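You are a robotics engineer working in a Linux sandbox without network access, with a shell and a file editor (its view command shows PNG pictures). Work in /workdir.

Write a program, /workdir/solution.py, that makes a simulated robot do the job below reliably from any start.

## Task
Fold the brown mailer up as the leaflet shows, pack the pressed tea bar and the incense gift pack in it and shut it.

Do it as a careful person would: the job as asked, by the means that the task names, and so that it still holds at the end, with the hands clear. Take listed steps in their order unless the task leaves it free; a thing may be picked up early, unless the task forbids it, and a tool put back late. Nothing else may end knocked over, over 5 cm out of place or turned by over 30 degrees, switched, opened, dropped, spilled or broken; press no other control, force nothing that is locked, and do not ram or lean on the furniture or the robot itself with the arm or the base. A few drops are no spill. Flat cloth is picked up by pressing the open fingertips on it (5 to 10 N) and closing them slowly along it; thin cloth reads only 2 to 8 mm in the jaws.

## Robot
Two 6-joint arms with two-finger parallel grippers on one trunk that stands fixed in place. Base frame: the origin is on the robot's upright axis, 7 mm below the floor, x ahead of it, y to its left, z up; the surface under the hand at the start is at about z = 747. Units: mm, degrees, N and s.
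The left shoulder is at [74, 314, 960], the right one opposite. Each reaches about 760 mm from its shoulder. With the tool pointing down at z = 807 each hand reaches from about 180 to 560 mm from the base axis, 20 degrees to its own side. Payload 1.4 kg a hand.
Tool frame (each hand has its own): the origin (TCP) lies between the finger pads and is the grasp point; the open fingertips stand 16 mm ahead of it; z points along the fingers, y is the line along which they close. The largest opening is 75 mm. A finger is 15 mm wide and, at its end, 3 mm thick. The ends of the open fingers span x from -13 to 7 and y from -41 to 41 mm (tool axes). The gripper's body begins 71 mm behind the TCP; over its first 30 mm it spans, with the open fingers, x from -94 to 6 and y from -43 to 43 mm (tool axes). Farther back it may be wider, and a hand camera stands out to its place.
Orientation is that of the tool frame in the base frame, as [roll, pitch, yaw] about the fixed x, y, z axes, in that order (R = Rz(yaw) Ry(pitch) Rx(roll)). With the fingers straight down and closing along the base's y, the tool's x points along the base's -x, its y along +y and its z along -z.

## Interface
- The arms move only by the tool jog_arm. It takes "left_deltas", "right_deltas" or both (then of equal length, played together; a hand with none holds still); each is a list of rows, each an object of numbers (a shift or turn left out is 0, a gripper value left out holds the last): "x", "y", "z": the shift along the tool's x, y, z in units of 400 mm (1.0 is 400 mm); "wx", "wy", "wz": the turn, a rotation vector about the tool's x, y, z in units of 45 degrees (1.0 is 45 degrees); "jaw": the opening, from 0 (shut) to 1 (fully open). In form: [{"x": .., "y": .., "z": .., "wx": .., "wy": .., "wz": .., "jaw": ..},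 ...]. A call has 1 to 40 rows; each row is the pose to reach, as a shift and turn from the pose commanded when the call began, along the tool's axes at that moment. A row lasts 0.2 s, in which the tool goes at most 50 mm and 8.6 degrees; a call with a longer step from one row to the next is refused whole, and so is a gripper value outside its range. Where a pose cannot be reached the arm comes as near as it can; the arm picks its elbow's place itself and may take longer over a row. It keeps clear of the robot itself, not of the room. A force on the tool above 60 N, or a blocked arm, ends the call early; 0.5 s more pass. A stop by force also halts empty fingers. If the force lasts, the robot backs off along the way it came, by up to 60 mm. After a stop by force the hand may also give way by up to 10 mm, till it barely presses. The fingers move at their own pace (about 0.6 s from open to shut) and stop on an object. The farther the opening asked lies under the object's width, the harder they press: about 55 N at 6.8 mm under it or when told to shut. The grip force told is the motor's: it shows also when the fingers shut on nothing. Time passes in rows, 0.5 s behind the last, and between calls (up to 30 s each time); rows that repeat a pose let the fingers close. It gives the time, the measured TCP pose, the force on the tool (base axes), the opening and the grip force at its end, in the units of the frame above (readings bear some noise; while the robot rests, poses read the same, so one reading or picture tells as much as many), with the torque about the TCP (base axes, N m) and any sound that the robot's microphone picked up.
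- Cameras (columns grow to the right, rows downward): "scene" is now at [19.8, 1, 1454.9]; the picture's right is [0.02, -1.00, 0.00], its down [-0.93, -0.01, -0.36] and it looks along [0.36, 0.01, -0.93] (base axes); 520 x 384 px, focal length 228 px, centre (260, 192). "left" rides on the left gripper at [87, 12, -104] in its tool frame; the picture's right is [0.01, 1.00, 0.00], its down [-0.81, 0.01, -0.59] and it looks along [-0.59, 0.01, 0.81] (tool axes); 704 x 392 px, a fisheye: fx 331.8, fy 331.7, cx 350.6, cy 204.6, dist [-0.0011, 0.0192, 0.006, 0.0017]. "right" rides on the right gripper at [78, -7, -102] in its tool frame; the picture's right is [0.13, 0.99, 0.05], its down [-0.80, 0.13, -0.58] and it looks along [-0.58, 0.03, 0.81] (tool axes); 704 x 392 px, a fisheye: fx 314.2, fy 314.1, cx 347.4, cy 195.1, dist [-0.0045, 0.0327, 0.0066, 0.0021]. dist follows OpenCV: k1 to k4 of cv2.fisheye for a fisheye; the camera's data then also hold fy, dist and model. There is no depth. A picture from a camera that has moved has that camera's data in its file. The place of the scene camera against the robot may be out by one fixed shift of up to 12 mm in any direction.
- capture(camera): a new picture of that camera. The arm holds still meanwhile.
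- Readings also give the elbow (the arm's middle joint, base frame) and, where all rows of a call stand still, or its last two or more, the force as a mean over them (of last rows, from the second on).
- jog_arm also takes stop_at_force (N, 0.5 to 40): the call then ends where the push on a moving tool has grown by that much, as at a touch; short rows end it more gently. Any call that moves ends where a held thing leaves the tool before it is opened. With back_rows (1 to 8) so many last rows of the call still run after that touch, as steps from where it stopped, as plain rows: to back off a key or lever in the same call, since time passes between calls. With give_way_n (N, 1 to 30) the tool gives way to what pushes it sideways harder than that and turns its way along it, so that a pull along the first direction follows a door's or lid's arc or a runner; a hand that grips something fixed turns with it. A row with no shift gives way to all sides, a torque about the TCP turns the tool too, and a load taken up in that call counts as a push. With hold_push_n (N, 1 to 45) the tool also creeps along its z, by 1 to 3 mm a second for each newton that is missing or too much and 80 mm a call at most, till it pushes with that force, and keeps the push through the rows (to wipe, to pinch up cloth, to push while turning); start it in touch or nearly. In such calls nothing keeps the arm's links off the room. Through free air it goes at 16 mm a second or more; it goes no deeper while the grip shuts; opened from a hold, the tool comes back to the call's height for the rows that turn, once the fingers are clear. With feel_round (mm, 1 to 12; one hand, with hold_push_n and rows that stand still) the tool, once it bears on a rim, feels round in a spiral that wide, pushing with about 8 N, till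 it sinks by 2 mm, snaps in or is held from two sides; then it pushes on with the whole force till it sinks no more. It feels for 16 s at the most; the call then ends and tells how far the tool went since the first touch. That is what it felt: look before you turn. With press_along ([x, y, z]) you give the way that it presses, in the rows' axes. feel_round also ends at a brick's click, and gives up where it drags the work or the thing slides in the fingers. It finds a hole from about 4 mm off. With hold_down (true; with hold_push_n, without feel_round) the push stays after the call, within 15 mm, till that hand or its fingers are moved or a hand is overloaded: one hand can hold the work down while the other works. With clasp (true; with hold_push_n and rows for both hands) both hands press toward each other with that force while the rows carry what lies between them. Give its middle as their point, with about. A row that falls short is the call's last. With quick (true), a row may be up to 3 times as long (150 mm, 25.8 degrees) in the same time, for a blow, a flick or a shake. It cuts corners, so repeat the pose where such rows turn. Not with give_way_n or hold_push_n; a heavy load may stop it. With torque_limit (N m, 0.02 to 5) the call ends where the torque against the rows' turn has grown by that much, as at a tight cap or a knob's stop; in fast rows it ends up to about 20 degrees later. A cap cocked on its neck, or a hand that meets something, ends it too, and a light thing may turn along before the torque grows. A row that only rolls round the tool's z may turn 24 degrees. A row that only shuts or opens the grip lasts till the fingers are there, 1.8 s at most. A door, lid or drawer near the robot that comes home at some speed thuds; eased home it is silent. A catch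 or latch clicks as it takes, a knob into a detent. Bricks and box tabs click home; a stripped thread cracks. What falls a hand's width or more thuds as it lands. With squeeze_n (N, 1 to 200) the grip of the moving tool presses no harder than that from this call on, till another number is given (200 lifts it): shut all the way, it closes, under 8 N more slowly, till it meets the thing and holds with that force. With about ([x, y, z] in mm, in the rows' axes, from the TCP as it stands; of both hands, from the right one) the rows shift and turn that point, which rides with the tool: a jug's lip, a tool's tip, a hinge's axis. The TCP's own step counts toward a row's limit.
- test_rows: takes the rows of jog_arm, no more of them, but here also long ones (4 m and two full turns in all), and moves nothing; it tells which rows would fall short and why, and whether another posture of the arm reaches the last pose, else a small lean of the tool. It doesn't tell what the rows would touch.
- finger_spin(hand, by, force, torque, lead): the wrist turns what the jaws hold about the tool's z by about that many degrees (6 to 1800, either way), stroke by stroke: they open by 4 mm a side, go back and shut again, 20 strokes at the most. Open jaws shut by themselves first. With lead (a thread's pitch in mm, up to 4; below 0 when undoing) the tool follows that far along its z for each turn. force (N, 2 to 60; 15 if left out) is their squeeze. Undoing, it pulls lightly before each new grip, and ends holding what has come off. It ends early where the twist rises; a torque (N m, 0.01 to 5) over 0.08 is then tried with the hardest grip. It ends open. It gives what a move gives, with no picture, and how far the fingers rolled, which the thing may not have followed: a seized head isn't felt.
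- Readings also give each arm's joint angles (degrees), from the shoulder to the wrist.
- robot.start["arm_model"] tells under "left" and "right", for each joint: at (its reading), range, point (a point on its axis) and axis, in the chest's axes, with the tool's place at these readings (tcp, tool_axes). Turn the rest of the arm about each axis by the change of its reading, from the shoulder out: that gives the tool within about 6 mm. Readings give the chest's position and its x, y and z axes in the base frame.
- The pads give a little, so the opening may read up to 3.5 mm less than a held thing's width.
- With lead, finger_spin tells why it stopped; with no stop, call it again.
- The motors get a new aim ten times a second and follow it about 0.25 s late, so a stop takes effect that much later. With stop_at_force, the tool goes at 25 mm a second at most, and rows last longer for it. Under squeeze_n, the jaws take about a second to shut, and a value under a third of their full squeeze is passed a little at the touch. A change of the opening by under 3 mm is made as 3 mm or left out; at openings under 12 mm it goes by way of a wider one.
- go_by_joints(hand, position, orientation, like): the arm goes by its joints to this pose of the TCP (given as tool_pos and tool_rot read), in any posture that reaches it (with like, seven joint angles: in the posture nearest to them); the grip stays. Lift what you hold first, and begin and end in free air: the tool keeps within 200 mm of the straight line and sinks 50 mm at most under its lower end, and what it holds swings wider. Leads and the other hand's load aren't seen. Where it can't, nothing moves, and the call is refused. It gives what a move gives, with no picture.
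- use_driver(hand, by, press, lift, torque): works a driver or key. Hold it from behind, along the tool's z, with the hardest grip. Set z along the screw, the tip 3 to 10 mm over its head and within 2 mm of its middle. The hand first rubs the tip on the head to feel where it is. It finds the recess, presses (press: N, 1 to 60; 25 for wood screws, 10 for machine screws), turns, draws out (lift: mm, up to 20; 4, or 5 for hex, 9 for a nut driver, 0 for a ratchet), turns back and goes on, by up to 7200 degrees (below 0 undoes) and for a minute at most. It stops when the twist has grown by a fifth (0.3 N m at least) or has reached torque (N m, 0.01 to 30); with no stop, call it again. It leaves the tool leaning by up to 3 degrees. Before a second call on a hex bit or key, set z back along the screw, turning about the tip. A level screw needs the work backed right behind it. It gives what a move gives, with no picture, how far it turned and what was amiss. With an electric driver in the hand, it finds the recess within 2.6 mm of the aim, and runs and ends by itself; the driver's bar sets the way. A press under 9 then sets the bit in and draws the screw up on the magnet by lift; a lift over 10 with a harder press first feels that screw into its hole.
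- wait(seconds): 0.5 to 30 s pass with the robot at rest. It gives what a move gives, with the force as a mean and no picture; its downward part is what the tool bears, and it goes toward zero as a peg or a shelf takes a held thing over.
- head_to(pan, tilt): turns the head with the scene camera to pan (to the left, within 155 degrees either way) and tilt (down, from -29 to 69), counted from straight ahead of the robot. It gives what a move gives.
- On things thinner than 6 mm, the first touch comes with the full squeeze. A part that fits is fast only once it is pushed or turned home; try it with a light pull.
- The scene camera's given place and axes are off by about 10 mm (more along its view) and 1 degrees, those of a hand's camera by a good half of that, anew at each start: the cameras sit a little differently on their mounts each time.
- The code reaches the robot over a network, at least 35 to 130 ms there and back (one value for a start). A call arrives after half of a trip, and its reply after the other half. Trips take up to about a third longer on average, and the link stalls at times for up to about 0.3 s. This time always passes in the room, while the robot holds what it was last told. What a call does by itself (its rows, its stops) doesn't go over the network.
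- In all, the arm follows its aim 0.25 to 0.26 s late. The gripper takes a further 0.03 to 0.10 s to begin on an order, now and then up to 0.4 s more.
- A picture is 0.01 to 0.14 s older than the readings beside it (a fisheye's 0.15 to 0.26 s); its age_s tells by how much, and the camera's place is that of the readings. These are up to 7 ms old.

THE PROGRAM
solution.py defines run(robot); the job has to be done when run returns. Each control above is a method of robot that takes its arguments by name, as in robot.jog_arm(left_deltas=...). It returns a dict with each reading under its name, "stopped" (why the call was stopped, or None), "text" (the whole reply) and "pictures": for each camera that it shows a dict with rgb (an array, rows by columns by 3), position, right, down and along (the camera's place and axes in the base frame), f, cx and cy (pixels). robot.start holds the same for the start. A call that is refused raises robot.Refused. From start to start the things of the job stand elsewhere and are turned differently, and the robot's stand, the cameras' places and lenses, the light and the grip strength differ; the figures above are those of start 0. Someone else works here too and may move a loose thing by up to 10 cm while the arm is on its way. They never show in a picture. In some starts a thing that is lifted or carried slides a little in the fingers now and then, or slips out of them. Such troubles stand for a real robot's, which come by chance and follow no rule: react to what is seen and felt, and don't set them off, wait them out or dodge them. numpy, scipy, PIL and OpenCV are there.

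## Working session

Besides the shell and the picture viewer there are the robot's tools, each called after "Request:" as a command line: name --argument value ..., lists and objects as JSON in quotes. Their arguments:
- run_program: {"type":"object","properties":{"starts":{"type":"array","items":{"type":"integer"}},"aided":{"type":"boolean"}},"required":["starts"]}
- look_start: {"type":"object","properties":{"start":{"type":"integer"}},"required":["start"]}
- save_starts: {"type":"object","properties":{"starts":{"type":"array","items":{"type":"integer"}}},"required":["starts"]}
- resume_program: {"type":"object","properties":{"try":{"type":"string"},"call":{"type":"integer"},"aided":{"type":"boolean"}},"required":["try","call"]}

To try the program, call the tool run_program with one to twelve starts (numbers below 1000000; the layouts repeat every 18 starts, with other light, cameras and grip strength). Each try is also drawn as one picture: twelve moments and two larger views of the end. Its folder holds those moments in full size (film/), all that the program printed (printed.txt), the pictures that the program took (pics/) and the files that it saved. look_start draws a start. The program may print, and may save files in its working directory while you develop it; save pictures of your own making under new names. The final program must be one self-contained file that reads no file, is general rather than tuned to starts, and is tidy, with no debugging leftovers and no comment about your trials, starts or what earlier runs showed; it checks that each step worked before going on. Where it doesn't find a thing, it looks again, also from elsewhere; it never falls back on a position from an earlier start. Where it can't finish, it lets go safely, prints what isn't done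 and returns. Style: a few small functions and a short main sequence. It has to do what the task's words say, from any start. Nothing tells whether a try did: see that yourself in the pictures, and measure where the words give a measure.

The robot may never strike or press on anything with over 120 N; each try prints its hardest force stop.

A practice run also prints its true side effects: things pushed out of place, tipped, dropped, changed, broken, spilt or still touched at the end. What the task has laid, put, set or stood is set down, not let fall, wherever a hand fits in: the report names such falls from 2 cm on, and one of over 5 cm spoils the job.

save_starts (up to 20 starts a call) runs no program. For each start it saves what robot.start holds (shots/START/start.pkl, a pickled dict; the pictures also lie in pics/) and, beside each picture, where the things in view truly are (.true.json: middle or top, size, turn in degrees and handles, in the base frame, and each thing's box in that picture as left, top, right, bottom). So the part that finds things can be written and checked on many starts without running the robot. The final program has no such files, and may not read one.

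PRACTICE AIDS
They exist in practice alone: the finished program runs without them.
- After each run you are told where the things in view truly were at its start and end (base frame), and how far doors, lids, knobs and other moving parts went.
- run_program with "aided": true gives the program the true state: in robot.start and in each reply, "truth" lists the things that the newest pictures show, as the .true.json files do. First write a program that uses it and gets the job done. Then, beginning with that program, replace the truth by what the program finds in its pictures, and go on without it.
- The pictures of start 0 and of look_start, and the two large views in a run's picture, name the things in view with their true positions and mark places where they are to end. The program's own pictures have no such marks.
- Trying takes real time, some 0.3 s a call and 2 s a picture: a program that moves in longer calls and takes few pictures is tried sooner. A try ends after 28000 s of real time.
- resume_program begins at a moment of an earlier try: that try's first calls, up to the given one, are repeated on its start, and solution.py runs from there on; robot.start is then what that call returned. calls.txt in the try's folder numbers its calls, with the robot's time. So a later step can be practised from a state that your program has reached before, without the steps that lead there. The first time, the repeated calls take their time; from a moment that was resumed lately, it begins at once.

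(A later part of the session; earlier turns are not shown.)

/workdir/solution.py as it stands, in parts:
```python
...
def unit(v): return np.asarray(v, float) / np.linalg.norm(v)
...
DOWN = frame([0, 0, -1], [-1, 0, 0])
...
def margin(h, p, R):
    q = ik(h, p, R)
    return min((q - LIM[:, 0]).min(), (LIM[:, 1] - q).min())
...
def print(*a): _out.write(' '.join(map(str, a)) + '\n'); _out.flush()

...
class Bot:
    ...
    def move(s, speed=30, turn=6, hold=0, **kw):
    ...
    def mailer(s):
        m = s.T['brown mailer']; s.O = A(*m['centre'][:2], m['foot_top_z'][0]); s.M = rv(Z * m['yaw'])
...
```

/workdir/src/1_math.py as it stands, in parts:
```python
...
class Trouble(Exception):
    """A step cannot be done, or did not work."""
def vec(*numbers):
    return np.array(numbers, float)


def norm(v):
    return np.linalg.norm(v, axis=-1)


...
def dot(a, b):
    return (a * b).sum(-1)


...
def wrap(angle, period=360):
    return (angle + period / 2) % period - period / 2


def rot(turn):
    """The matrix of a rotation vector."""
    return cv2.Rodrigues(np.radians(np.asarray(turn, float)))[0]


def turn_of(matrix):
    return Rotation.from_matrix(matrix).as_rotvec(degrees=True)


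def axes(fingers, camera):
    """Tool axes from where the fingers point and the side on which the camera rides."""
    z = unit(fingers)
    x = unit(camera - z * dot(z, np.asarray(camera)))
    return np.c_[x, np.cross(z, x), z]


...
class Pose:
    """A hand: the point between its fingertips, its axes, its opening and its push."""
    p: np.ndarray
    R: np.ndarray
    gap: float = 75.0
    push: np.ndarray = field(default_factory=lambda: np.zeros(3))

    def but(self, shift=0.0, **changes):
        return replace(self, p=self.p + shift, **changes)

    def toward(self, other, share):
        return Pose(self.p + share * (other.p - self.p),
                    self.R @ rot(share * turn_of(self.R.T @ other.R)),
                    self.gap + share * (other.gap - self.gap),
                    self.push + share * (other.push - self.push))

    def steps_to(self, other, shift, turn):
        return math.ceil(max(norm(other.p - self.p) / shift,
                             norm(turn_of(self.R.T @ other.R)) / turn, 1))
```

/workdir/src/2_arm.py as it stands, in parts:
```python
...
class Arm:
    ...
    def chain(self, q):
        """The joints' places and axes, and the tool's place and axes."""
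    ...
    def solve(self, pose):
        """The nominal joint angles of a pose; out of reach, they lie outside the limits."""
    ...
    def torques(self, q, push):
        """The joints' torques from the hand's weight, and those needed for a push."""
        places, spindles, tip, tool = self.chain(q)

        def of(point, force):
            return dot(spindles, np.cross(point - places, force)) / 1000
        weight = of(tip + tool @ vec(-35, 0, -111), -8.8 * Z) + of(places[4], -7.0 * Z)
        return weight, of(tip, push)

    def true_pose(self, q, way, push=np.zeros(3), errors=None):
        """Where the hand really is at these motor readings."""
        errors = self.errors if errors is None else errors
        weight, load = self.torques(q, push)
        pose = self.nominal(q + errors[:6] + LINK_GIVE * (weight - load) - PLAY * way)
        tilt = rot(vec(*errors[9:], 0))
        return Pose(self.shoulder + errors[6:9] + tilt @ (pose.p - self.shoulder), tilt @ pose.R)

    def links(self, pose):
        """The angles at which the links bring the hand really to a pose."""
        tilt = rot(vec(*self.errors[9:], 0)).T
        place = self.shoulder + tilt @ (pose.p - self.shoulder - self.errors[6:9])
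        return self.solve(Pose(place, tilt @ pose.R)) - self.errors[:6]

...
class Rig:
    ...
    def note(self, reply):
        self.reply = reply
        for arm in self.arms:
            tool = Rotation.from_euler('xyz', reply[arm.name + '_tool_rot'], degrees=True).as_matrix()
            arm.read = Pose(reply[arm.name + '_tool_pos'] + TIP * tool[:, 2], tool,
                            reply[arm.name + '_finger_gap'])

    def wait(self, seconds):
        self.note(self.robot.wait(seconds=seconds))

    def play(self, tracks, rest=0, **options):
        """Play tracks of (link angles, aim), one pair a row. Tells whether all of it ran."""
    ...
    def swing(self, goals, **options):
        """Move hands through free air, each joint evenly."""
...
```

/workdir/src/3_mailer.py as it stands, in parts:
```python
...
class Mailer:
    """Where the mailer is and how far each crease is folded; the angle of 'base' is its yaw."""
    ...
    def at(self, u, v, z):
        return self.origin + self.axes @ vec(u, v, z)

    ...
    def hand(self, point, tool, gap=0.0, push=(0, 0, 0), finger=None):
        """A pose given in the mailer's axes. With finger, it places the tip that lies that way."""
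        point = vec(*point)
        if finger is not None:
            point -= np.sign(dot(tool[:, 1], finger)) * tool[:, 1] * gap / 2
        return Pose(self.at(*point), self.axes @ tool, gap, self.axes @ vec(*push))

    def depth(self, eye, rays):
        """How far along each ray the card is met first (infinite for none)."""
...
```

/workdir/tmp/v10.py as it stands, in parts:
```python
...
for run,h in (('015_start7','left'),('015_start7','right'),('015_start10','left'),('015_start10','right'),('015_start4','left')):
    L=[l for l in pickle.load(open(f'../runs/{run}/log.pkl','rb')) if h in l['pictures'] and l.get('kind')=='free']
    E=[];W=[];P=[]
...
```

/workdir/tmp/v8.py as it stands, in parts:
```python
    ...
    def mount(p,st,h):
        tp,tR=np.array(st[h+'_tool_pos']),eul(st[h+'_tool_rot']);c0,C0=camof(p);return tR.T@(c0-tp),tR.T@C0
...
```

View /workdir/tmp/a.png

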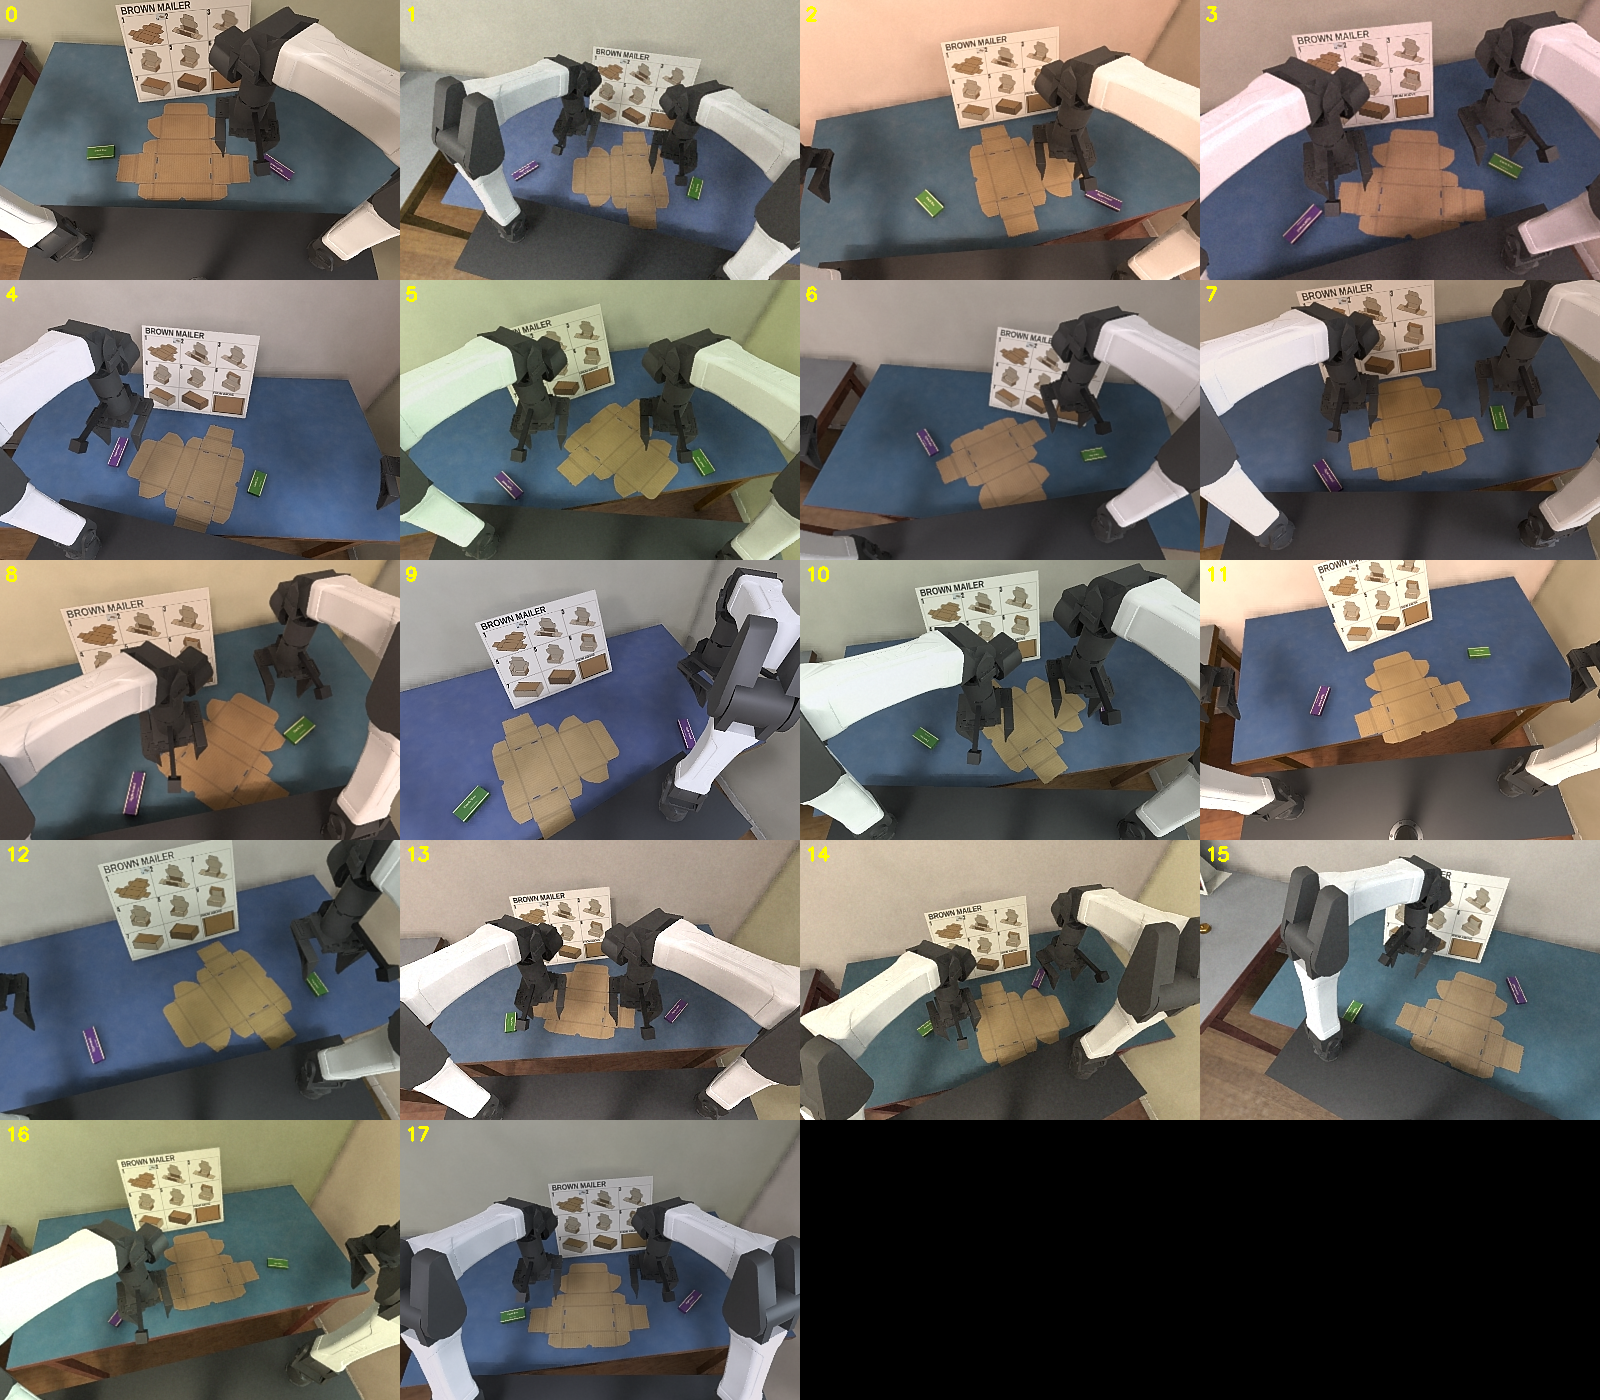

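```bash
cd /workdir/src && cat > 4_vision.py <<'E'
# ---------------------------------------------------------------- pictures

# The outline of a finger as its camera sees it, from the middle of its tip's inner edge.
FINGER = vec((-55.9, 2.1, -60), (-6.3, -0.5, -2), (5.8, 0, -0.3), (7, 2.5, -0.8),
             (7.8, 6.8, -29.2), (9.1, 23.2, -71.8))


def sample(image, pixels):
    """The image's values at an array of (column, row)."""
    pixels = np.atleast_2d(pixels).astype(np.float32)
    grid = pixels.reshape(len(pixels), -1, 2)
    values = cv2.remap(image, grid, None, cv2.INTER_CUBIC, borderMode=cv2.BORDER_REPLICATE)
    return values.reshape(pixels.shape[:-1] + image.shape[2:])


def block(*spans):
    return vec(*itertools.product(*spans))


def hand_parts(pose):
    """The fingers, body and camera of a hand, each as the corners of a convex piece."""
    finger = np.r_[block((-7, 7), (0, 3), (0,)), block((-70, 9), (0, 26), (-72, -84))]
    parts = [(finger + Y * pose.gap / 2) * (1, side, 1) for side in (1, -1)]
    parts += [block((-94, 9), (-45, 45), (-78, -125)), block((-78, -10), (-34, 34), (-125, -225))]
    parts += [block((0, 105), (-22, 22), (-105, -150))]
    return [pose.p + part @ pose.R.T for part in parts]


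class View:
    """A picture, with the best knowledge of where it was taken from."""

    def __init__(self, picture):
        self.lens = {key: value for key, value in picture.items() if key != 'rgb'}
        self.eye = vec(*picture['position'])
        self.axes = np.c_[picture['right'], picture['down'], picture['along']]
        self.rgb = cv2.GaussianBlur(picture['rgb'].astype(np.float32), (0, 0), 0.7) + 6
        self.warmth = np.log(self.rgb[..., 0] / self.rgb[..., 2])
        self.hidden = (self.rgb.max(2) < 14).astype(np.uint8)
        self.hidden[[0, -1]] = self.hidden[:, [0, -1]] = 1
        self.pivot, self.doubt = self.eye, np.zeros(6)

    def project(self, points):
        lens, local = self.lens, (points - self.eye) @ self.axes
        off = norm(local[..., :2]) + 1e-9
        angle = np.arctan2(off, local[..., 2])
        if 'dist' in lens:
            angle = np.minimum(angle, 1.8)
            radius = angle * np.polyval([*lens['dist'][::-1], 1], angle ** 2)
        else:
            radius = np.tan(np.minimum(angle, 1.5))
        focal = vec(lens['f'], lens.get('fy', lens['f']))
        return local[..., :2] * (radius / off)[..., None] * focal + (lens['cx'], lens['cy'])

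    def across(self, points, ways, outward):
        """Edges in the picture: their pixels, their normals, and pixels per mm outward."""
        pixels = self.project(points)
        normals = unit(self.project(points + 0.1 * ways) - pixels)[:, ::-1] * (1, -1)
        scale = dot(normals, self.project(points + 0.1 * outward) - pixels) / 0.1
        return pixels, normals * np.sign(scale)[:, None], abs(scale)

    def hide(self, corners):
        """Mark what a convex piece of the robot covers."""
        points = (corners[:, None] + corners[None]).reshape(-1, 3) / 2
        points = points[unit(points - self.eye) @ self.axes[:, 2] > 0]
        if len(points) > 2:
            cv2.fillConvexPoly(self.hidden, cv2.convexHull(self.project(points).astype(np.int32)), 1)

    def shows(self, pixels, margin=4):
        grown = cv2.dilate(self.hidden, np.ones((2 * margin + 1,) * 2))
        return sample(grown.astype(np.float32), pixels) < 0.5

    def nudge(self, change):
        turn = rot(change[3:])
        self.eye = self.pivot + change[:3] + turn @ (self.eye - self.pivot)
        self.axes, self.pivot = turn @ self.axes, self.pivot + change[:3]

    def learn_colours(self, mailer):
        """How warm the card and the table look in this picture."""
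        around = self.project(mailer.origin + block(range(-260, 261, 10), range(-260, 261, 10), (0,)))
        seen = sample(self.warmth, around[self.shows(around, 8)].reshape(-1, 2).tolist() + [(0, 0)])
        cold, warm = np.percentile(seen, (5, 97))
        for _ in range(3):
            middle = (cold + warm) / 2
            cold, warm = np.median(seen[seen <= middle]), np.percentile(seen[seen >= middle], 70)
        self.cold, self.warm = cold, max(warm, cold + 0.5)


def match_rims(view, mailer, rims, reach):
    """Find the card's outline against the table near where the model has it.

    Gives the numbers of the rim points found, their outward directions, the pixels per mm
    that way, and by how many pixels each has to move outward.
    """
    points, ways, normals, _ = rims
    rays = unit(points - view.eye)
    outward = unit(np.cross(ways, rays))
    outward *= np.sign(dot(outward, np.cross(ways, normals)))[:, None]
    points = points + normals * BOARD / 2 * np.sign(dot(normals, outward))[:, None]
    pixels, across, scale = view.across(points, ways, outward)
    beyond = points + outward * np.maximum(vec(1, 4)[:, None], vec(1, 3.5)[:, None] / (scale + 0.01))[..., None]
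    free = np.isinf(mailer.depth(view.eye, unit(beyond - view.eye))).all(0)
    chosen = np.flatnonzero(free & view.shows(pixels))
    if not len(chosen):
        return chosen, outward[chosen], scale[chosen], scale[chosen]
    offsets = np.arange(-reach - 3, reach + 3.01, 0.25)
    lines = pixels[chosen, None] + across[chosen, None] * offsets[:, None]
    card = (sample(view.warmth, lines) - view.cold) / (view.warm - view.cold)
    brown = sample(view.rgb[..., 0] - np.float32(np.exp(view.cold)) * view.rgb[..., 2], lines)
    drop = (brown[:, 8:-16] - brown[:, 16:-8]) * (card[:, :-24] > 0.7) * (abs(card[:, 24:]) < 0.25)
    drop *= view.shows(lines[:, 12:-12], 2) * (1 - 0.5 * abs(offsets[12:-12]) / reach)
    found = drop.max(1) > 4
    chosen = chosen[found]
    return chosen, outward[chosen], scale[chosen], offsets[12:-12][drop[found].argmax(1)]


def fit(mailer, views, doubt, reaches=(20, 14, 9, 6, 4, 3)):
    """Move the model, and each view within its own doubt, until their outlines agree.

    doubt holds how far the origin and the angles may be off. Gives the number of rim points
    that agree, and the doubt that is left.
    """
    doubts = np.concatenate([doubt] + [view.doubt for view in views])
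    moved = np.zeros(len(doubts))
    for view in views:
        view.learn_colours(mailer)
    for reach in reaches:
        rims, rows, misses, widths = mailer.rims(), [], [], []
        for k, view in enumerate(views):
            near = reach if 'dist' in view.lens else max(reach / 3, 1.5)
            chosen, outward, scale, miss = match_rims(view, mailer, rims, near)
            row = np.zeros((len(chosen), len(doubts)))
            row[:, :len(doubt)] = np.einsum('nij,nj->ni', rims[3][chosen], outward)
            lever = np.radians(np.cross(rims[0][chosen] - view.pivot, outward))
            row[:, len(doubt) + 6 * k:][:, :6] = -np.c_[outward, lever]
            rows.append(row * scale[:, None] * doubts)
            misses.append(miss)
            widths.append(np.full(len(miss), near / 4))
        rows, misses, widths = np.vstack(rows), np.concatenate(misses), np.concatenate(widths)
        step = np.zeros(len(doubts))
        for _ in range(8):
            weights = 0.3 / (widths ** 2 + (rows @ step - misses) ** 2)
            system = rows.T @ (rows * weights[:, None]) + np.eye(len(doubts))
            step = np.linalg.solve(system, rows.T @ (weights * misses) - moved)
        moved += step
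        change = step * doubts
        mailer.origin = mailer.origin + change[:3]
        mailer.angle = {name: mailer.angle[name] + by for name, by in zip(NAMES, change[3:])}
        for view, by in zip(views, change[len(doubt):].reshape(-1, 6)):
            view.nudge(by)
    left = np.sqrt(np.diag(np.linalg.inv(system))) * doubts
    return int((abs(rows @ step - misses) < 1.5 * widths).sum()), left[:len(doubt)]


def doubts(place=0.0, yaw=0.0, angles=(), others=0.0, height=0.0):
    return vec(place, place, height, yaw, *(dict(angles).get(name, others) for name in NAMES[1:]))


def find_blank(view):
    """Search the head's picture for the flat blank, at any place, turn and likely height."""
    cell, best = 5, (0.55, None)
    for height in (725, 755):
        x, y = np.meshgrid(np.arange(-150, 1000, cell), np.arange(-850, 850, cell))
        pixels = view.project(np.dstack([x, y, np.full(x.shape, height)]))
        warmth, shown = sample(view.warmth, pixels), view.shows(pixels, 1)
        cold = np.percentile(warmth[shown & (abs(x - 430) < 200) & (abs(y) < 550)], 20)
        card = ((warmth - cold - 0.45) * 4).clip(-1, 1).astype(np.float32) * shown
        x, y = np.meshgrid(*[np.arange(-310, 311, cell)] * 2)
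        for yaw in range(0, 360, 4):
            flat = (2 * np.dstack([x, y]) @ rot(yaw * Z)[:2, :2] + 600).clip(0, 1199).astype(int)
            inside = (PANEL_MAP[flat[..., 1], flat[..., 0]] < 255).astype(np.float32)
            ring = cv2.dilate(inside, np.ones((9, 9))) - inside
            shape = (inside / inside.sum() + -ring / ring.sum()) / 2
            _, score, _, (i, j) = cv2.minMaxLoc(cv2.matchTemplate(card, shape, cv2.TM_CCORR))
            if score > best[0]:
                best = score, Mailer((160 + cell * i, -540 + cell * j, 740), wrap(yaw))
    return best[1]


def find_mount(view, gap):
    """Correct a hand camera's place in its tool's axes, from the outline of the open fingers."""
    points, ways = [], []
    for side in (1, -1):
        corners = (FINGER + Y * gap / 2) * (1, side, 1)
        for a, b, count in zip(corners, corners[1:], (12, 3, 2, 8, 10)):
            points += list(np.linspace(a, b, count + 2)[1:-1])
            ways += [side * unit(b - a)] * count
    points, ways = np.array(points), np.array(ways)
    outward = unit(np.cross(ways, points - view.eye))
    light = view.rgb.max(2)
    shifts = block(*[np.arange(-19.2, 19.3, 1.6)] * 3)
    pixels, across = view.project(points - shifts[:, None]), view.across(points, ways, outward)[1]
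    smooth = cv2.GaussianBlur(np.log(light + 14), (0, 0), 1.5)
    scores = np.tanh(4 * (sample(smooth, pixels + 3 * across) - sample(smooth, pixels - 3 * across)))
    eye, turn, change = view.eye, view.axes, np.r_[shifts[scores.mean(1).argmax()], 0, 0, 0]

    def misses(change, goals=0.0):
        view.eye, view.axes = eye + change[:3], turn @ rot(change[3:])
        return np.r_[dot(view.project(points) - goals, across) / 0.4, change / vec(5, 5, 5, 0.4, 0.4, 0.4)]
    for reach in (5, 3, 2):
        misses(change)
        offsets = np.arange(-reach - 1, reach + 1.01, 0.125)
        lines = view.project(points)[:, None] + across[:, None] * offsets[:, None]
        values = sample(light, lines)
        goals = lines[np.arange(len(lines)), 8 + (values[:, 16:] - values[:, :-16]).argmax(1)]
        change = least_squares(misses, change, args=(goals,), loss='cauchy', f_scale=reach).x
    return eye + change[:3], turn @ rot(change[3:])


E
cat > 5_cell.py <<'E'
# ---------------------------------------------------------------- seeing and calibrating

CLEAR = 960.0  # a height at which the hands pass over the table


class Cell(Rig):
    """The robot with what it knows of the table and the mailer."""

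    def __init__(self, robot):
        super().__init__(robot)
        self.box = self.head = None
        self.surveys = []

    def arm_on(self, side):
        """The arm on the mailer's right (1) or left (-1), with its lid away from the robot."""
        return self.right if side > 0 else self.left

    def view(self, arm=None):
        """A new picture from a hand, or from the head."""
        name = arm.name if arm else 'scene'
        view = View(self.robot.capture(camera=name)['pictures'][name])
        if arm is None:
            view.eye, view.axes = self.head or (view.eye, view.axes)
            view.pivot, view.doubt = vec(380, 0, 740), vec(0.7, 0.7, 0.7, 0.3, 0.3, 0.1)
            view.hide(block((0, 172), (-420, 420), (830, 892)))
        elif arm.mount:
            self.place_view(view, arm, arm.pose)
        else:
            return view
        for other in self.arms:
            parts = hand_parts(other.pose)
            if other is not arm:
                joints = other.chain(other.solve(other.read))[0]
                thick = block(*[(-33, 33)] * 3)
                parts += [np.r_[a + thick, b + thick] for a, b in zip(joints[1:4], joints[2:5])]
            for part in parts[:3] if other is arm else parts:
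                view.hide(part)
        return view

    @staticmethod
    def place_view(view, arm, pose):
        view.eye, view.axes = pose.p + pose.R @ arm.mount[0], pose.R @ arm.mount[1]
        view.pivot, view.doubt = pose.p, vec(1.5, 1.5, 1.0, 0.3, 0.3, 0.3)

    def rest_pose(self, arm):
        return Pose(vec(250, 400 * arm.side, CLEAR), DOWN)

    def park(self, *arms):
        """Take hands straight up and then out to their sides."""
        arms = arms or self.arms
        self.move({arm: arm.aim.but(Z * max(CLEAR - 60 - arm.aim.p[2], 0)) for arm in arms})
        self.swing({arm: self.rest_pose(arm) for arm in arms}, rest=1)

    def find_blank(self):
        """Find the flat blank with the head, turning it where that fails."""
        for pan in (0, -25, 25):
            self.note(self.robot.head_to(pan=pan, tilt=62))
            view = self.view()
            self.box = find_blank(view)
            if self.box:
                fit(self.box, [view], doubts(20, 5, height=15))
                return
        raise Trouble('the flat blank is not in sight')

    def survey(self, looks):
        """Look at the flat blank from several poses, and learn the arms' and cameras' errors."""
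        shots, middle = [], self.box.at(0, 30, 0)
        for arm in self.arms:
            for ahead, aside, up, fingers, camera in looks:
                flip = vec(1, arm.side, 1)
                place = vec(np.clip(middle[0] + ahead, 290, 460), middle[1] + aside * arm.side, middle[2] + up)
                pose = Pose(place, axes(flip * fingers, flip * camera))
                while arm.margin(pose) < 5 and pose.p[1] * arm.side < 250:
                    pose = pose.but(15 * arm.side * Y)
                if arm.margin(pose) >= 5:
                    self.swing({arm: pose}, rest=2)
                    shots.append((arm, self.view(arm), arm.read, arm.way, arm.pose))
            self.park(arm)
        for arm in self.arms:
            if not arm.mount:
                self.learn_mount(arm, [shot for shot in shots if shot[0] is arm])
        sightings = []
        for arm, view, read, way, pose in shots:
            self.place_view(view, arm, pose)
            for part in hand_parts(pose)[:3]:
                view.hide(part)
            view.pivot, view.doubt = view.eye, vec(12, 12, 10, 3, 3, 3)
            if fit(self.box, [view], doubts(), (60, 45, 30, 20, 12, 8, 5, 3, 3))[0] > 70:
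                tool = view.axes @ arm.mount[1].T
                tip = view.eye - tool @ arm.mount[0] - self.box.origin
                sightings.append((arm, arm.solve(read), way, Pose(tip @ self.box.axes, self.box.axes.T @ tool)))
        self.surveys.append((np.r_[self.box.origin[:2], self.box.angle['base']], sightings))
        self.calibrate()

    @staticmethod
    def learn_mount(arm, shots):
        _, first, read, _, _ = shots[0]
        view = View(first.lens | {'rgb': np.mean([shot[1].rgb for shot in shots], 0)})
        view.eye, view.axes = (view.eye - read.p) @ read.R, read.R.T @ view.axes
        arm.mount = find_mount(view, read.gap)

    def calibrate(self):
        """Fit the arms' errors, the table's height and the blank's places to all sightings."""
        count = len(ARM_DOUBT)

        def misses(unknowns):
            errors = dict(zip(self.arms, unknowns[:2 * count].reshape(2, -1) * ARM_DOUBT))
            result = [unknowns[:2 * count]]
            for (x, y, yaw), (_, sightings) in zip(unknowns[2 * count + 1:].reshape(-1, 3), self.surveys):
                blank = Mailer((x, y, unknowns[2 * count]), yaw)
                for arm, q, way, seen in sightings:
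                    pose, seen = arm.true_pose(q, way, errors=errors[arm]), blank.hand(seen.p, seen.R)
                    result += [(pose.p - seen.p + 25 * (pose.R - seen.R)[:, 2]) / vec(1.6, 1.6, 0.8),
                               turn_of(pose.R @ seen.R.T) / 0.35]
            return np.concatenate(result)
        start = np.concatenate([np.zeros(2 * count), self.box.origin[2:]] + [place for place, _ in self.surveys])
        unknowns = least_squares(misses, start, loss='soft_l1', f_scale=2.5, x_scale='jac', max_nfev=12).x
        self.misses = misses(unknowns)  #DEV
        for arm, errors in zip(self.arms, unknowns[:2 * count].reshape(2, -1) * ARM_DOUBT):
            arm.errors = errors
            arm.aim = arm.pose.but(gap=arm.aim.gap)
        self.box = Mailer((*unknowns[-3:-1], unknowns[2 * count]), unknowns[-1])
        self.head = None
        view = self.view()
        view.pivot, view.doubt = view.eye, vec(10, 10, 14, 1, 1, 1)
        fit(self.box, [view], doubts(), (45, 30, 20, 12, 6, 4, 3))
        self.head = view.eye, view.axes


# Where the hands look at the blank from: ahead, to their own side, up; fingers and camera.
FIRST_LOOKS = (
    (-30, 130, 150, (0.1, -0.3, -1), (-1, 0, 0)),
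    (0, 60, 110, (0.3, 0.2, -1), (-0.3, 1, 0)),
    (40, 30, 110, (-0.3, -0.1, -1), (-1, -1, 0)),
)
MORE_LOOKS = (
    (-40, 150, 80, (0, -1, -1), (-1, 0, 0)),
    (70, 60, 90, (0.2, -0.3, -1), (0, 1, 0)),
    (-110, -20, 80, (-0.5, -0.3, -1), (0, 1, 0)),
    (-20, -60, 80, (0, 0, -1), (-1, 0, 0)),
    (-60, 120, 80, (0.2, 0.4, -1), (-1, -1.5, 0)),
)


E
cat > ../dev/hooks.py <<'E'
# ---------------------------------------------------------------- DEV HOOKS
import pickle, base64, zlib, traceback, time, builtins, sys, types
np.set_printoptions(precision=1, suppress=True, linewidth=200)
_out = open('out.txt', 'w')
def say(*a): _out.write(' '.join('%.1f' % x if isinstance(x, float) else str(x) for x in a) + '\n'); _out.flush()
TN = {'front wall': 'front', 'back wall': 'back', 'lid': 'lid', 'tuck flap': 'tuck'}
for _s, _k in (('left', -1), ('right', 1)):
    for _a, _b in (('front ear', 'front ear'), ('back ear', 'back ear'), ('outer wall', 'outer'), ('wall top', 'top'), ('inner wall', 'inner'), ('lid wing', 'wing')): TN[_s + ' ' + _a] = (_b, _k)
def sn(n): return {'front': 'F', 'back': 'B', 'lid': 'Lid', 'tuck': 'Tk', 'base': 'yaw'}[n] if isinstance(n, str) else 'LR'[n[1] > 0] + ''.join(w[0] for w in n[0].split())
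def angs(a): return ' '.join('%s=%.0f' % (sn(n), a[n]) for n in NAMES if n in a and abs(a[n]) > 1.5)
class Spy:
    def __init__(s, robot):
        s.r = robot; s.n = 0; s.start = robot.start; s.Refused = robot.Refused; s.T = {}; s.A = {}; s.pics = []; s.c = None; s.verbose = 0; s.shown = {}; s.take(robot.start)
    def take(s, r):
        new = {}
        for t in r.get('truth', []):
            s.T[t['name']] = t
            if 'now' in t: new[TN[t['name'][13:]]] = t['now']
        s.A |= new
        m = s.T.get('brown mailer')
        if m: new['M'] = (int(m['centre'][0]), int(m['centre'][1]), int(m['centre'][2]), int(m['yaw']), m['tilt'])
        ch = {k: v for k, v in new.items() if (v != s.shown.get(k) if k == 'M' else abs(v - s.shown.get(k, 0)) > .7)}
        if s.verbose: s.shown |= ch
        return ' '.join('M%s' % (v,) if k == 'M' else '%s=%.0f' % (sn(k), v) for k, v in ch.items())
    def __getattr__(s, name):
        def call(**kw):
            r = getattr(s.r, name)(**kw); s.n += 1; tr = s.take(r)
            if name == 'capture': s.pics.append((s.n, kw['camera'], r['pictures'][kw['camera']]))
            ex = [l for l in r['text'].split('\n') if not l.startswith(('left_', 'right_', 'left joints', 'right joints', 'chest', 'head', 'clock'))] if name != 'capture' else []
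            if ex or s.verbose and (name != 'capture' or tr):
                o = []
                if s.c and s.c.box and name == 'jog_arm':
                    s.c.note(r); b = s.c.box
                    for a in s.c.arms:
                        if a.name + '_deltas' in kw: o.append('%s%s F%s g%.0f' % (a.name[0], (a.pose.p - b.origin) @ b.axes, (np.array(r[a.name + '_force']) @ b.axes).round().astype(int), a.read.gap))
                say(s.n, *o, '|', tr, *ex)
            return r
        return call
FITS = []
_fit = fit
def fit(mailer, views, doubt, *a):
    before = (mailer.origin.copy(), dict(mailer.angle)); vs = [(v.lens, v.eye, v.axes, v.pivot, v.doubt, np.packbits(v.hidden), v.raw) for v in views]
    r = _fit(mailer, views, doubt, *a)
    FITS.append(dict(n=SPY.n, before=before, after=(mailer.origin.copy(), dict(mailer.angle)), views=vs, poses=[(v.eye, v.axes) for v in views], doubt=doubt, args=a, truth=dict(SPY.A), T=SPY.T.get('brown mailer'), result=r))
    return r
_vi = View.__init__
def _init(s, p): _vi(s, p); s.raw = p['rgb']
View.__init__ = _init
def pack_state(c):
    P = lambda p: None if p is None else (p.p, p.R, p.gap, p.push)
    d = {k: v for k, v in c.__dict__.items() if k not in ('robot', 'left', 'right', 'arms', 'reply', 'box', 'surveys')}
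    return dict(d=d, box=c.box and (c.box.origin, c.box.angle), surveys=[(p, [(a.name, q, w, P(s)) for a, q, w, s in S]) for p, S in c.surveys], A=SPY.A, T=SPY.T,
                arms=[(a.errors, a.way, a.mount, P(a.aim), P(a.command), a.adrift) for a in c.arms], n=SPY.n)
def mark(c, name):
    c.wait(0.5); say('MARK', name, SPY.n, 't', c.reply['clock'], '| true', angs(SPY.A)); pickle.dump(pack_state(c), open(f'state_{name}.pkl', 'wb'))
def restore(c):
    s = pickle.loads(zlib.decompress(base64.b64decode(STATE))); c.__dict__ |= s['d']; SPY.n += s['n']; SPY.A = s['A'] | SPY.A; SPY.T = s['T'] | SPY.T
    c.box = Mailer(s['box'][0], 0); c.box.angle = s['box'][1]
    c.surveys = [(p, [(getattr(c, a), q, w, Pose(*x)) for a, q, w, x in S]) for p, S in s['surveys']]
    for a, (e, w, m, aim, cmd, ad) in zip(c.arms, s['arms']): a.errors, a.way, a.mount, a.aim, a.command, a.adrift = e, w, m, Pose(*aim), Pose(*cmd), ad
def snap(c, *cams):
    for k in cams: c.robot.capture(camera={'s': 'scene', 'l': 'left', 'r': 'right'}[k]); say('  pic', len(SPY.pics) - 1, k)
def run(robot):
    global SPY
    SPY = Spy(robot); c = SPY.c = Cell(SPY)
    try:
        if STATE: restore(c)
        trial(c)
    except Exception: say(traceback.format_exc())
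    finally:
        say('END', SPY.n, '| true', angs(SPY.A)); pickle.dump((SPY.pics, FITS), open('log.pkl', 'wb'))
E
cat > ../mk <<'E'
#!/usr/bin/env python3
# mk final | mk EXP [RUNDIR STATE]
import sys,glob,base64,zlib,pickle,os
os.chdir('/workdir')
s=''.join(open(f).read() for f in sorted(glob.glob('src/*.py')))
open('tmp/core.py','w').write(s)
if sys.argv[1]=='final': s=''.join(l for l in s.splitlines(True) if '#DEV' not in l)
else:
    st=None
    if len(sys.argv)>2:
        d=glob.glob('runs/%s*'%sys.argv[2])[0];b=open(f'{d}/state_{sys.argv[3]}.pkl','rb').read();st=base64.b64encode(zlib.compress(b));print('resume',d[5:],pickle.loads(b)['n'])
    s+=open('dev/hooks.py').read()+f'STATE = {st}\n'+open(f'dev/{sys.argv[1]}.py').read()
compile(s,'solution.py','exec');open('solution.py','w').write(s)
E
chmod +x ../mk; cat > ../dev/t1.py <<'E'
def trial(c):
    c.park(); c.find_blank(); say(c.box.origin, c.box.angle['base'], SPY.T['brown mailer'])
    t=time.time(); c.survey(FIRST_LOOKS+MORE_LOOKS); say(time.time()-t)
    say(c.box.origin, c.box.angle['base'], [f['result'][0] for f in FITS])
    for a in c.arms: say(a.errors, a.mount[0])
    say(c.misses[22:].reshape(-1,6))
    mark(c,'cal')
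E
cat > ../m.py <<'E'
import sys,glob,pickle,cv2,numpy as np,os
# montage of logged pictures: m.py [run] [indices] [cols] [scale]
if os.path.exists('tmp/a.png'): os.remove('tmp/a.png')
d=sorted(glob.glob('runs/*'),key=os.path.getmtime)[-1] if sys.argv[1]=='-' else glob.glob('runs/%s*'%sys.argv[1])[0]
L=pickle.load(open(d+'/log.pkl','rb'))[0]
idx=eval(sys.argv[2]) if len(sys.argv)>2 and sys.argv[2]!='-' else range(len(L))
cols=int(sys.argv[3]) if len(sys.argv)>3 else 2
sc=float(sys.argv[4]) if len(sys.argv)>4 else 1
ims=[]
for i in idx:
    if i>=len(L): continue
    n,c,p=L[i];a=p['rgb'][:,:,::-1]
    a=cv2.resize(a[90:247,119:401],(704,392),interpolation=cv2.INTER_CUBIC) if c=='scene' else a[::-1,::-1].copy()
    a=cv2.resize(a,None,fx=sc,fy=sc,interpolation=cv2.INTER_AREA if sc<1 else cv2.INTER_CUBIC)
    cv2.putText(a,f'{i} {c} #{n}',(5,20),0,.6,(0,255,255),2);ims.append(a)
while len(ims)%cols: ims.append(ims[0]*0)
cv2.imwrite('tmp/a.png',np.vstack([np.hstack(ims[i:i+cols]) for i in range(0,len(ims),cols)]))
print(d,len(L))
E
cd .. && ./mk t1 && cd tmp && cat > w1.py <<'E'
from core import *
import pickle,json,time
np.set_printoptions(precision=1,suppress=True)
for i in range(18):
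    s=pickle.load(open(f'../shots/{i}/start.pkl','rb'));T=json.load(open(f'../shots/{i}/pics/000_scene.true.json'))['things'][0]
    class R:
        def __getattr__(self,n): return lambda **k:s
    c=Cell(R());t=time.time()
    try: c.find_blank()
    except Trouble as e: print(i,e);continue
    a=c.left;c.learn_mount(a,[(a,c.view(a),a.read,0,0)]);v=c.view(c.right)
    print(i,c.box.origin-T['centre'],'%.1f %.1f'%(wrap(c.box.angle['base']-T['yaw']),time.time()-t),a.mount[0]-(s['pictures']['left']['position']-a.read.p)@a.read.R)
E
python3 w1.py
```

```text
0 [-12.3   0.2 -15.7] -0.5 0.5 [-6.4 -0.   5.4]
1 [  2.9  -8.4 -30.8] 0.5 0.4 [-5.9  2.8  4.1]
2 [ 0.4 -7.9 12.2] -1.3 0.4 [ 2.1  0.9 -0.3]
3 [  6.7 -10.   -1.7] 0.1 0.4 [-1.  -0.2 -5.3]
4 [  2.4  18.8 -15.6] 0.3 0.4 [-3.4 10.3  3.5]
5 [  8.3  -1.3 -11. ] 0.5 0.4 [ 3.8  0.5 -7. ]
6 [ 3.7  1.3 13.4] 0.4 0.4 [-10.6  -5.3   5.4]
7 [  9.8 -20.5  10.2] -0.6 0.4 [ 2.2  1.7 -1.9]
8 the flat blank is not in sight
9 [12.5 18.8  8.9] 0.4 0.4 [ 1.4 -0.4 -0.7]
10 the flat blank is not in sight
11 [  2.7 -19.1   5. ] 0.9 0.5 [-2.9 -2.9  7.3]
12 [-1.6 -0.4  2.3] -1.0 0.4 [ 8.1  0.5 -7.2]
13 the flat blank is not in sight
14 [  7.1 -12.3   6.9] 1.2 0.4 [-2.1  1.2 -1.6]
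15 [  8.  -21.7  -5.6] 0.2 0.4 [-2.4 -3.  -1.1]
16 [ 0.7 15.9  4. ] 0.7 0.5 [ 4.7  4.2 -3.3]
17 [  6.4   8.  -19.7] 0.2 0.4 [-10.5  -1.8   1.4]
```

```bash
cd /workdir && python3 - <<'E'
def sub(f,a,b):
    s=open(f).read();assert a in s,a;open(f,'w').write(s.replace(a,b))
sub('src/1_math.py','''its opening and its push."""''','''its opening, and the force
    and torque (N m, about that point) with which it pushes."""''')
sub('src/1_math.py','np.zeros(3))','np.zeros(6))')
sub('src/1_math.py','''    def toward(''','''    def pushing(self, force, point):
        return self.but(push=self.push + np.r_[force, np.cross(point - self.p, force) / 1000])

    def toward(''')
sub('src/2_arm.py','of(tip, push)','of(tip, push[:3]) + spindles @ push[3:]')
sub('src/2_arm.py','push=np.zeros(3)','push=np.zeros(6)')
sub('src/3_mailer.py','''        point = vec(*point)
        if finger is not None:
            point -= np.sign(dot(tool[:, 1], finger)) * tool[:, 1] * gap / 2
        return Pose(self.at(*point), self.axes @ tool, gap, self.axes @ vec(*push))
''','''        aside = 0 if finger is None else np.sign(dot(tool[:, 1], finger)) * gap / 2
        pose = Pose(self.at(*(point - aside * tool[:, 1])), self.axes @ tool, gap)
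        return pose.pushing(self.axes @ vec(*push), self.at(*point))
''')
E
cat > dev/t1.py <<'E'
def pinch_up(c, arm, crease, way, length, camera, moment, top=35, N=20, sq=12):
    box = c.box; spindle = np.cross(way, Z); crease = crease + Z * 1.5
    def pose(a, gap, N=0, f=0, up=0, share=0):
        turn = rot(a * spindle); tool = turn @ rot(-3.5 * spindle) @ axes(-Z, camera)
        p = box.hand(crease - 6 * way + Z * (1.5 + up), tool, gap, -N * (1 - share) * Z, finger=-way)
        return p.pushing(box.axes @ (f * turn @ Z - N * share * Z), box.at(*(crease + length * turn @ way)))
    g = min(length + 13, 75)
    c.swing({arm: pose(0, g, up=60)})
    c.move({arm: [pose(0, g, up=15), pose(0, g, up=-2)]}, speed=10)
    c.move({arm: pose(0, g, N, share=.4)}); snap(c, arm.name[0])
    c.play({arm: [(arm.links(arm.aim), arm.aim.but(gap=0))]}, rest=4, squeeze_n=sq); snap(c, arm.name[0])
    g = arm.read.gap
    for a in (0, 10, 20, top):
        c.move({arm: pose(a, g, N, moment / length * min(a / 15, 1)).but(gap=0)}, turn=4)
    snap(c, arm.name[0])
    c.move({arm: pose(top / 2, g, N).but(gap=0)})
    c.play({arm: [(arm.links(arm.aim), arm.aim.but(gap=75))]}, rest=2, squeeze_n=200)
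    c.move({arm: [pose(top / 2, 75), pose(top / 2, 75, up=60)]})
def trial(c):
    c.park(); c.find_blank()
    t=time.time(); c.survey(FIRST_LOOKS+MORE_LOOKS); say(time.time()-t)
    say(c.box.origin, c.box.angle['base'], SPY.T['brown mailer']['centre'], [f['result'][0] for f in FITS])
    for a in c.arms: say(a.errors, a.mount[0])
    say(np.sqrt((c.misses[22:].reshape(-1,6)**2).mean(0)))
    mark(c,'cal'); SPY.verbose=1
    pinch_up(c, c.right, vec(30,-54,0), -Y, 59, X, 220); snap(c,'r')
E
./mk t1
```

```text
(no output)
```

Request:
run_program --starts '[17]' --aided true

```text
start 17: the program ran to its end; ended at 101 s after 54 calls; force stops 0; side effects: none; picture: runs/016_start17/film.png
truly, at the start (base frame, mm): brown mailer middle [395.0, 37.0, 735.0], turned -88.0 degrees; pressed tea bar middle [402.0, 321.0, 743.0], turned -76.0 degrees; brown mailer inside top [399.0, 37.0, 736.0], turned -88.0 degrees; incense gift pack middle [464.0, -356.0, 742.0], turned -45.0 degrees; brown mailer right inner wall middle [402.0, -156.0, 735.0], turned to 0.0 degrees (shut 90.0, open 0.0); brown mailer left outer wall middle [391.0, 165.0, 735.0], turned to -0.0 degrees (shut 90.0, open 0.0); brown mailer right wall top middle [401.0, -124.0, 735.0], turned to 0.0 degrees (shut 90.0, open 0.0); brown mailer left wall top middle [390.0, 198.0, 735.0], turned to 0.0 degrees (shut 90.0, open 0.0); brown mailer left front ear middle [309.0, 153.0, 735.0], turned to -0.0 degrees (shut 90.0, open 0.0); brown mailer right outer wall middle [400.0, -91.0, 735.0], turned to -0.0 degrees (shut 90.0, open 0.0); brown mailer left inner wall middle [388.0, 230.0, 735.0], turned to 0.0 degrees (shut 90.0, open 0.0); brown mailer right front ear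 middle [317.0, -84.0, 735.0], turned to -0.0 degrees (shut 90.0, open 0.0); brown mailer left back ear middle [473.0, 158.0, 735.0], turned to 0.0 degrees (shut 90.0, open 0.0); brown mailer right back ear middle [482.0, -79.0, 735.0], turned to 0.0 degrees (shut 90.0, open 0.0); brown mailer front wall middle [312.0, 34.0, 735.0], turned to 0.0 degrees (shut 90.0, open 0.0); brown mailer back wall middle [479.0, 40.0, 735.0], turned to -0.0 degrees (shut 90.0, open 0.0)
truly, at the end (base frame, mm): brown mailer middle [402.0, 44.0, 735.0], turned -88.0 degrees; pressed tea bar middle [402.0, 321.0, 743.0], turned -76.0 degrees; brown mailer inside top [406.0, 45.0, 736.0], turned -88.0 degrees; incense gift pack middle [464.0, -356.0, 742.0], turned -45.0 degrees; brown mailer front wall middle [319.0, 42.0, 735.0], turned to 0.0 degrees (shut 90.0, open 0.0); brown mailer right front ear middle [324.0, -77.0, 735.0], turned to 0.0 degrees (shut 90.0, open 0.0); brown mailer right outer wall middle [406.0, -83.0, 735.0], turned to 0.0 degrees (shut 90.0, open 0.0); brown mailer right wall top middle [407.0, -116.0, 735.0], turned to 0.0 degrees (shut 90.0, open 0.0); brown mailer left front ear middle [316.0, 160.0, 735.0], turned to 0.1 degrees (shut 90.0, open 0.0); brown mailer back wall middle [486.0, 47.0, 735.0], turned to -0.0 degrees (shut 90.0, open 0.0); brown mailer right inner wall middle [408.0, -149.0, 735.0], turned to 0.0 degrees (shut 90.0, open 0.0); brown mailer left outer wall middle [398.0, 172.0, 735.0], turned to 0.0 degrees (shut 90.0, open 0.0); brown mailer right back ear middle [488.0, -71.0, 735.0], turned to 0.0 degrees (shut 90.0, open 0.0); brown mailer left wall top middle [397.0, 205.0, 735.0], turned to -0.0 degrees (shut 90.0,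 open 0.0); brown mailer left back ear middle [480.0, 166.0, 735.0], turned to 0.0 degrees (shut 90.0, open 0.0); brown mailer left inner wall middle [396.0, 237.0, 735.0], turned to -0.0 degrees (shut 90.0, open 0.0)
truly, parts that move: brown mailer right inner wall turns from 90 (shut) to 0 (open) degrees: 0 at the start, 0 to 0 on the way, 0 at the end; brown mailer left outer wall turns from 90 (shut) to 0 (open) degrees: -0 at the start, -0 to -0 on the way, 0 at the end; brown mailer right wall top turns from 90 (shut) to 0 (open) degrees: 0 at the start, 0 to 0 on the way, 0 at the end; brown mailer left wall top turns from 90 (shut) to 0 (open) degrees: 0 at the start, 0 to 0 on the way, -0 at the end; brown mailer left front ear turns from 90 (shut) to 0 (open) degrees: -0 at the start, -0 to 0.1 on the way, 0.1 at the end; brown mailer right outer wall turns from 90 (shut) to 0 (open) degrees: -0 at the start, -0 to -0 on the way, 0 at the end; brown mailer left inner wall turns from 90 (shut) to 0 (open) degrees: 0 at the start, 0 to 0 on the way, -0 at the end; brown mailer right front ear turns from 90 (shut) to 0 (open) degrees: -0 at the start, -0 to -0 on the way, 0 at the end
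```

```bash
cd /workdir && ./o
```

```text
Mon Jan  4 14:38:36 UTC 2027
/workdir/runs/016_start17
49.8
[387.   36.3 730.7] -87.8 [395.0, 37.0, 735.0] [358, 230, 140, 177, 200, 113, 117, 161, 266, 183, 220, 217, 126, 154, 150, 359]
[-0.2  0.6  0.1  2.4 -0.3  2.3  2.5  0.7 -0.   0.1 -0.2] [  74.7    6.1 -116.8]
[-0.1  1.2 -0.4  1.7  0.6 -0.3 -2.7 -0.8  0.  -0.3 -0.6] [  85.7  -16.4 -120.9]
[0.7 0.9 1.1 0.8 0.3 0.4]
MARK cal 39 t 76.2 | true 
40 r[ 26.6 -84.   58.9] F[ 2 -1  0] g72 | M(395, 37, 735, -88, 0)
41 r[ 30.8 -85.6   3.3] F[ 2 -2  7] g72 | 
42 r[ 29.4 -89.2   0.3] F[-2  3 21] g72 | 
  pic 16 r
44 r[ 32.  -91.    0.1] F[ 0  0 16] g52 | M(393, 37, 735, -88, 0)
  pic 17 r
46 r[ 33.4 -90.5   0.1] F[-1 -5 22] g52 | F=2
47 r[ 31.3 -82.    3.6] F[ 0  1 17] g27 | F=0 M(392, 37, 735, -88, 0)
48 r[ 31.7 -71.4   1.7] F[ 1 -1 14] g0 | M(390, 37, 735, -88, 0)
49 r[ 18.8 -53.5   3.1] F[ 10 -11  17] g0 | M(398, 43, 735, -88, 0)
50 | M(400, 43, 735, -88, 0)
  pic 18 r
51 r[ 16.9 -58.8  -0.1] F[-3  4 14] g0 | M(402, 45, 735, -88, 0)
52 r[ 20.3 -86.3  10.6] F[-2 -3 19] g74 | 
53 r[ 30.3 -87.1  72.2] F[-1  0 -1] g75 | M(402, 44, 735, -88, 0)
  pic 19 r
END 54 | true 
```

```bash
cd /workdir && python3 m.py - "[16,17]" 2 1
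```

```text
runs/016_start17 20
```

View /workdir/tmp/a.png

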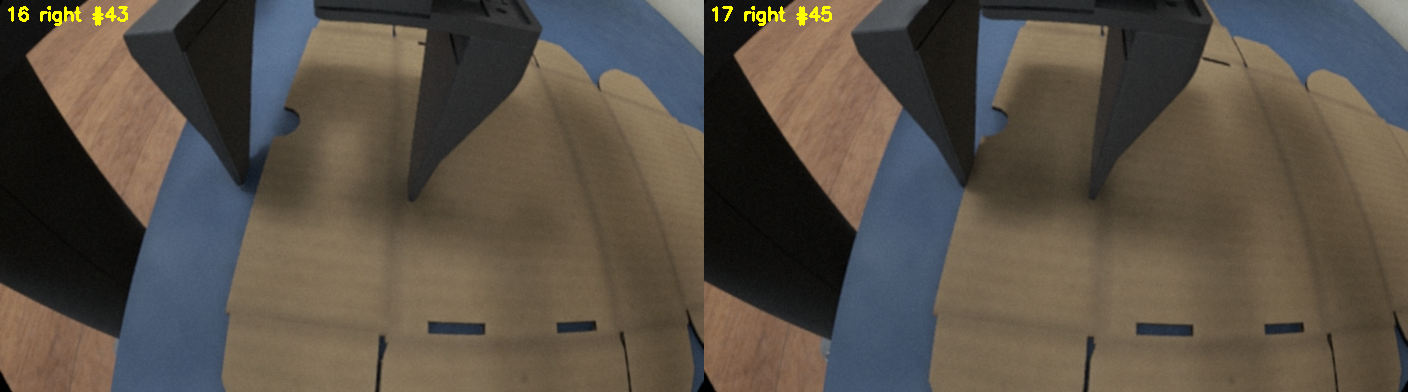

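```bash
cd /workdir && cat > dev/t2.py <<'E'
def pinch_up(c, arm, crease, way, length, camera, moment, top=40, N=22):
    box = c.box; spindle = np.cross(way, Z); crease = crease + Z * 1.5
    def pose(a, gap, N=0, f=0, up=0, share=0, back=4):
        turn = rot(a * spindle); tool = turn @ rot(-3.5 * spindle) @ axes(-Z, camera)
        p = box.hand(crease - back * way + Z * (1.5 + up), tool, gap, -N * (1 - share) * Z, finger=-way)
        return p.pushing(box.axes @ (f * turn @ Z - N * share * Z), box.at(*(crease + length * turn @ way)))
    g = min(length + 14, 75); bk = g - length - 4
    c.swing({arm: pose(0, g, up=60, back=bk)})
    c.move({arm: [pose(0, g, up=15, back=bk), pose(0, g, up=-1, back=bk)]}, speed=10)
    c.move({arm: pose(0, g, N, share=.25, back=bk)})
    g = length + 3
    c.move({arm: pose(0, g, N, share=.25).but(gap=g-2)}, speed=2); snap(c, arm.name[0])
    for a in (10, 20, top):
        c.move({arm: pose(a, g, N, moment / length * min(a / 15, 1)).but(gap=g-2)}, turn=5)
    snap(c, arm.name[0])
    c.move({arm: pose(top / 2, g, N).but(gap=g-2)})
    c.move({arm: [pose(top / 2, g), pose(top / 2, 75, up=3, back=8), pose(top / 2, 75, up=60, back=8)]}, speed=15)
def trial(c):
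    SPY.verbose=1
    pinch_up(c, c.right, vec(30,-54,0), -Y, 59, X, 220); snap(c,'r')
    fit(c.box,[c.view(c.right),c.view()],doubts(5,2,{'front':15})); say(c.box.origin,angs(c.box.angle))
    pinch_up(c, c.right, vec(164,0,0), X, 57, -Y, 130); snap(c,'r')
E
./mk t2 016 cal
```

```text
resume 016_start17 39
```

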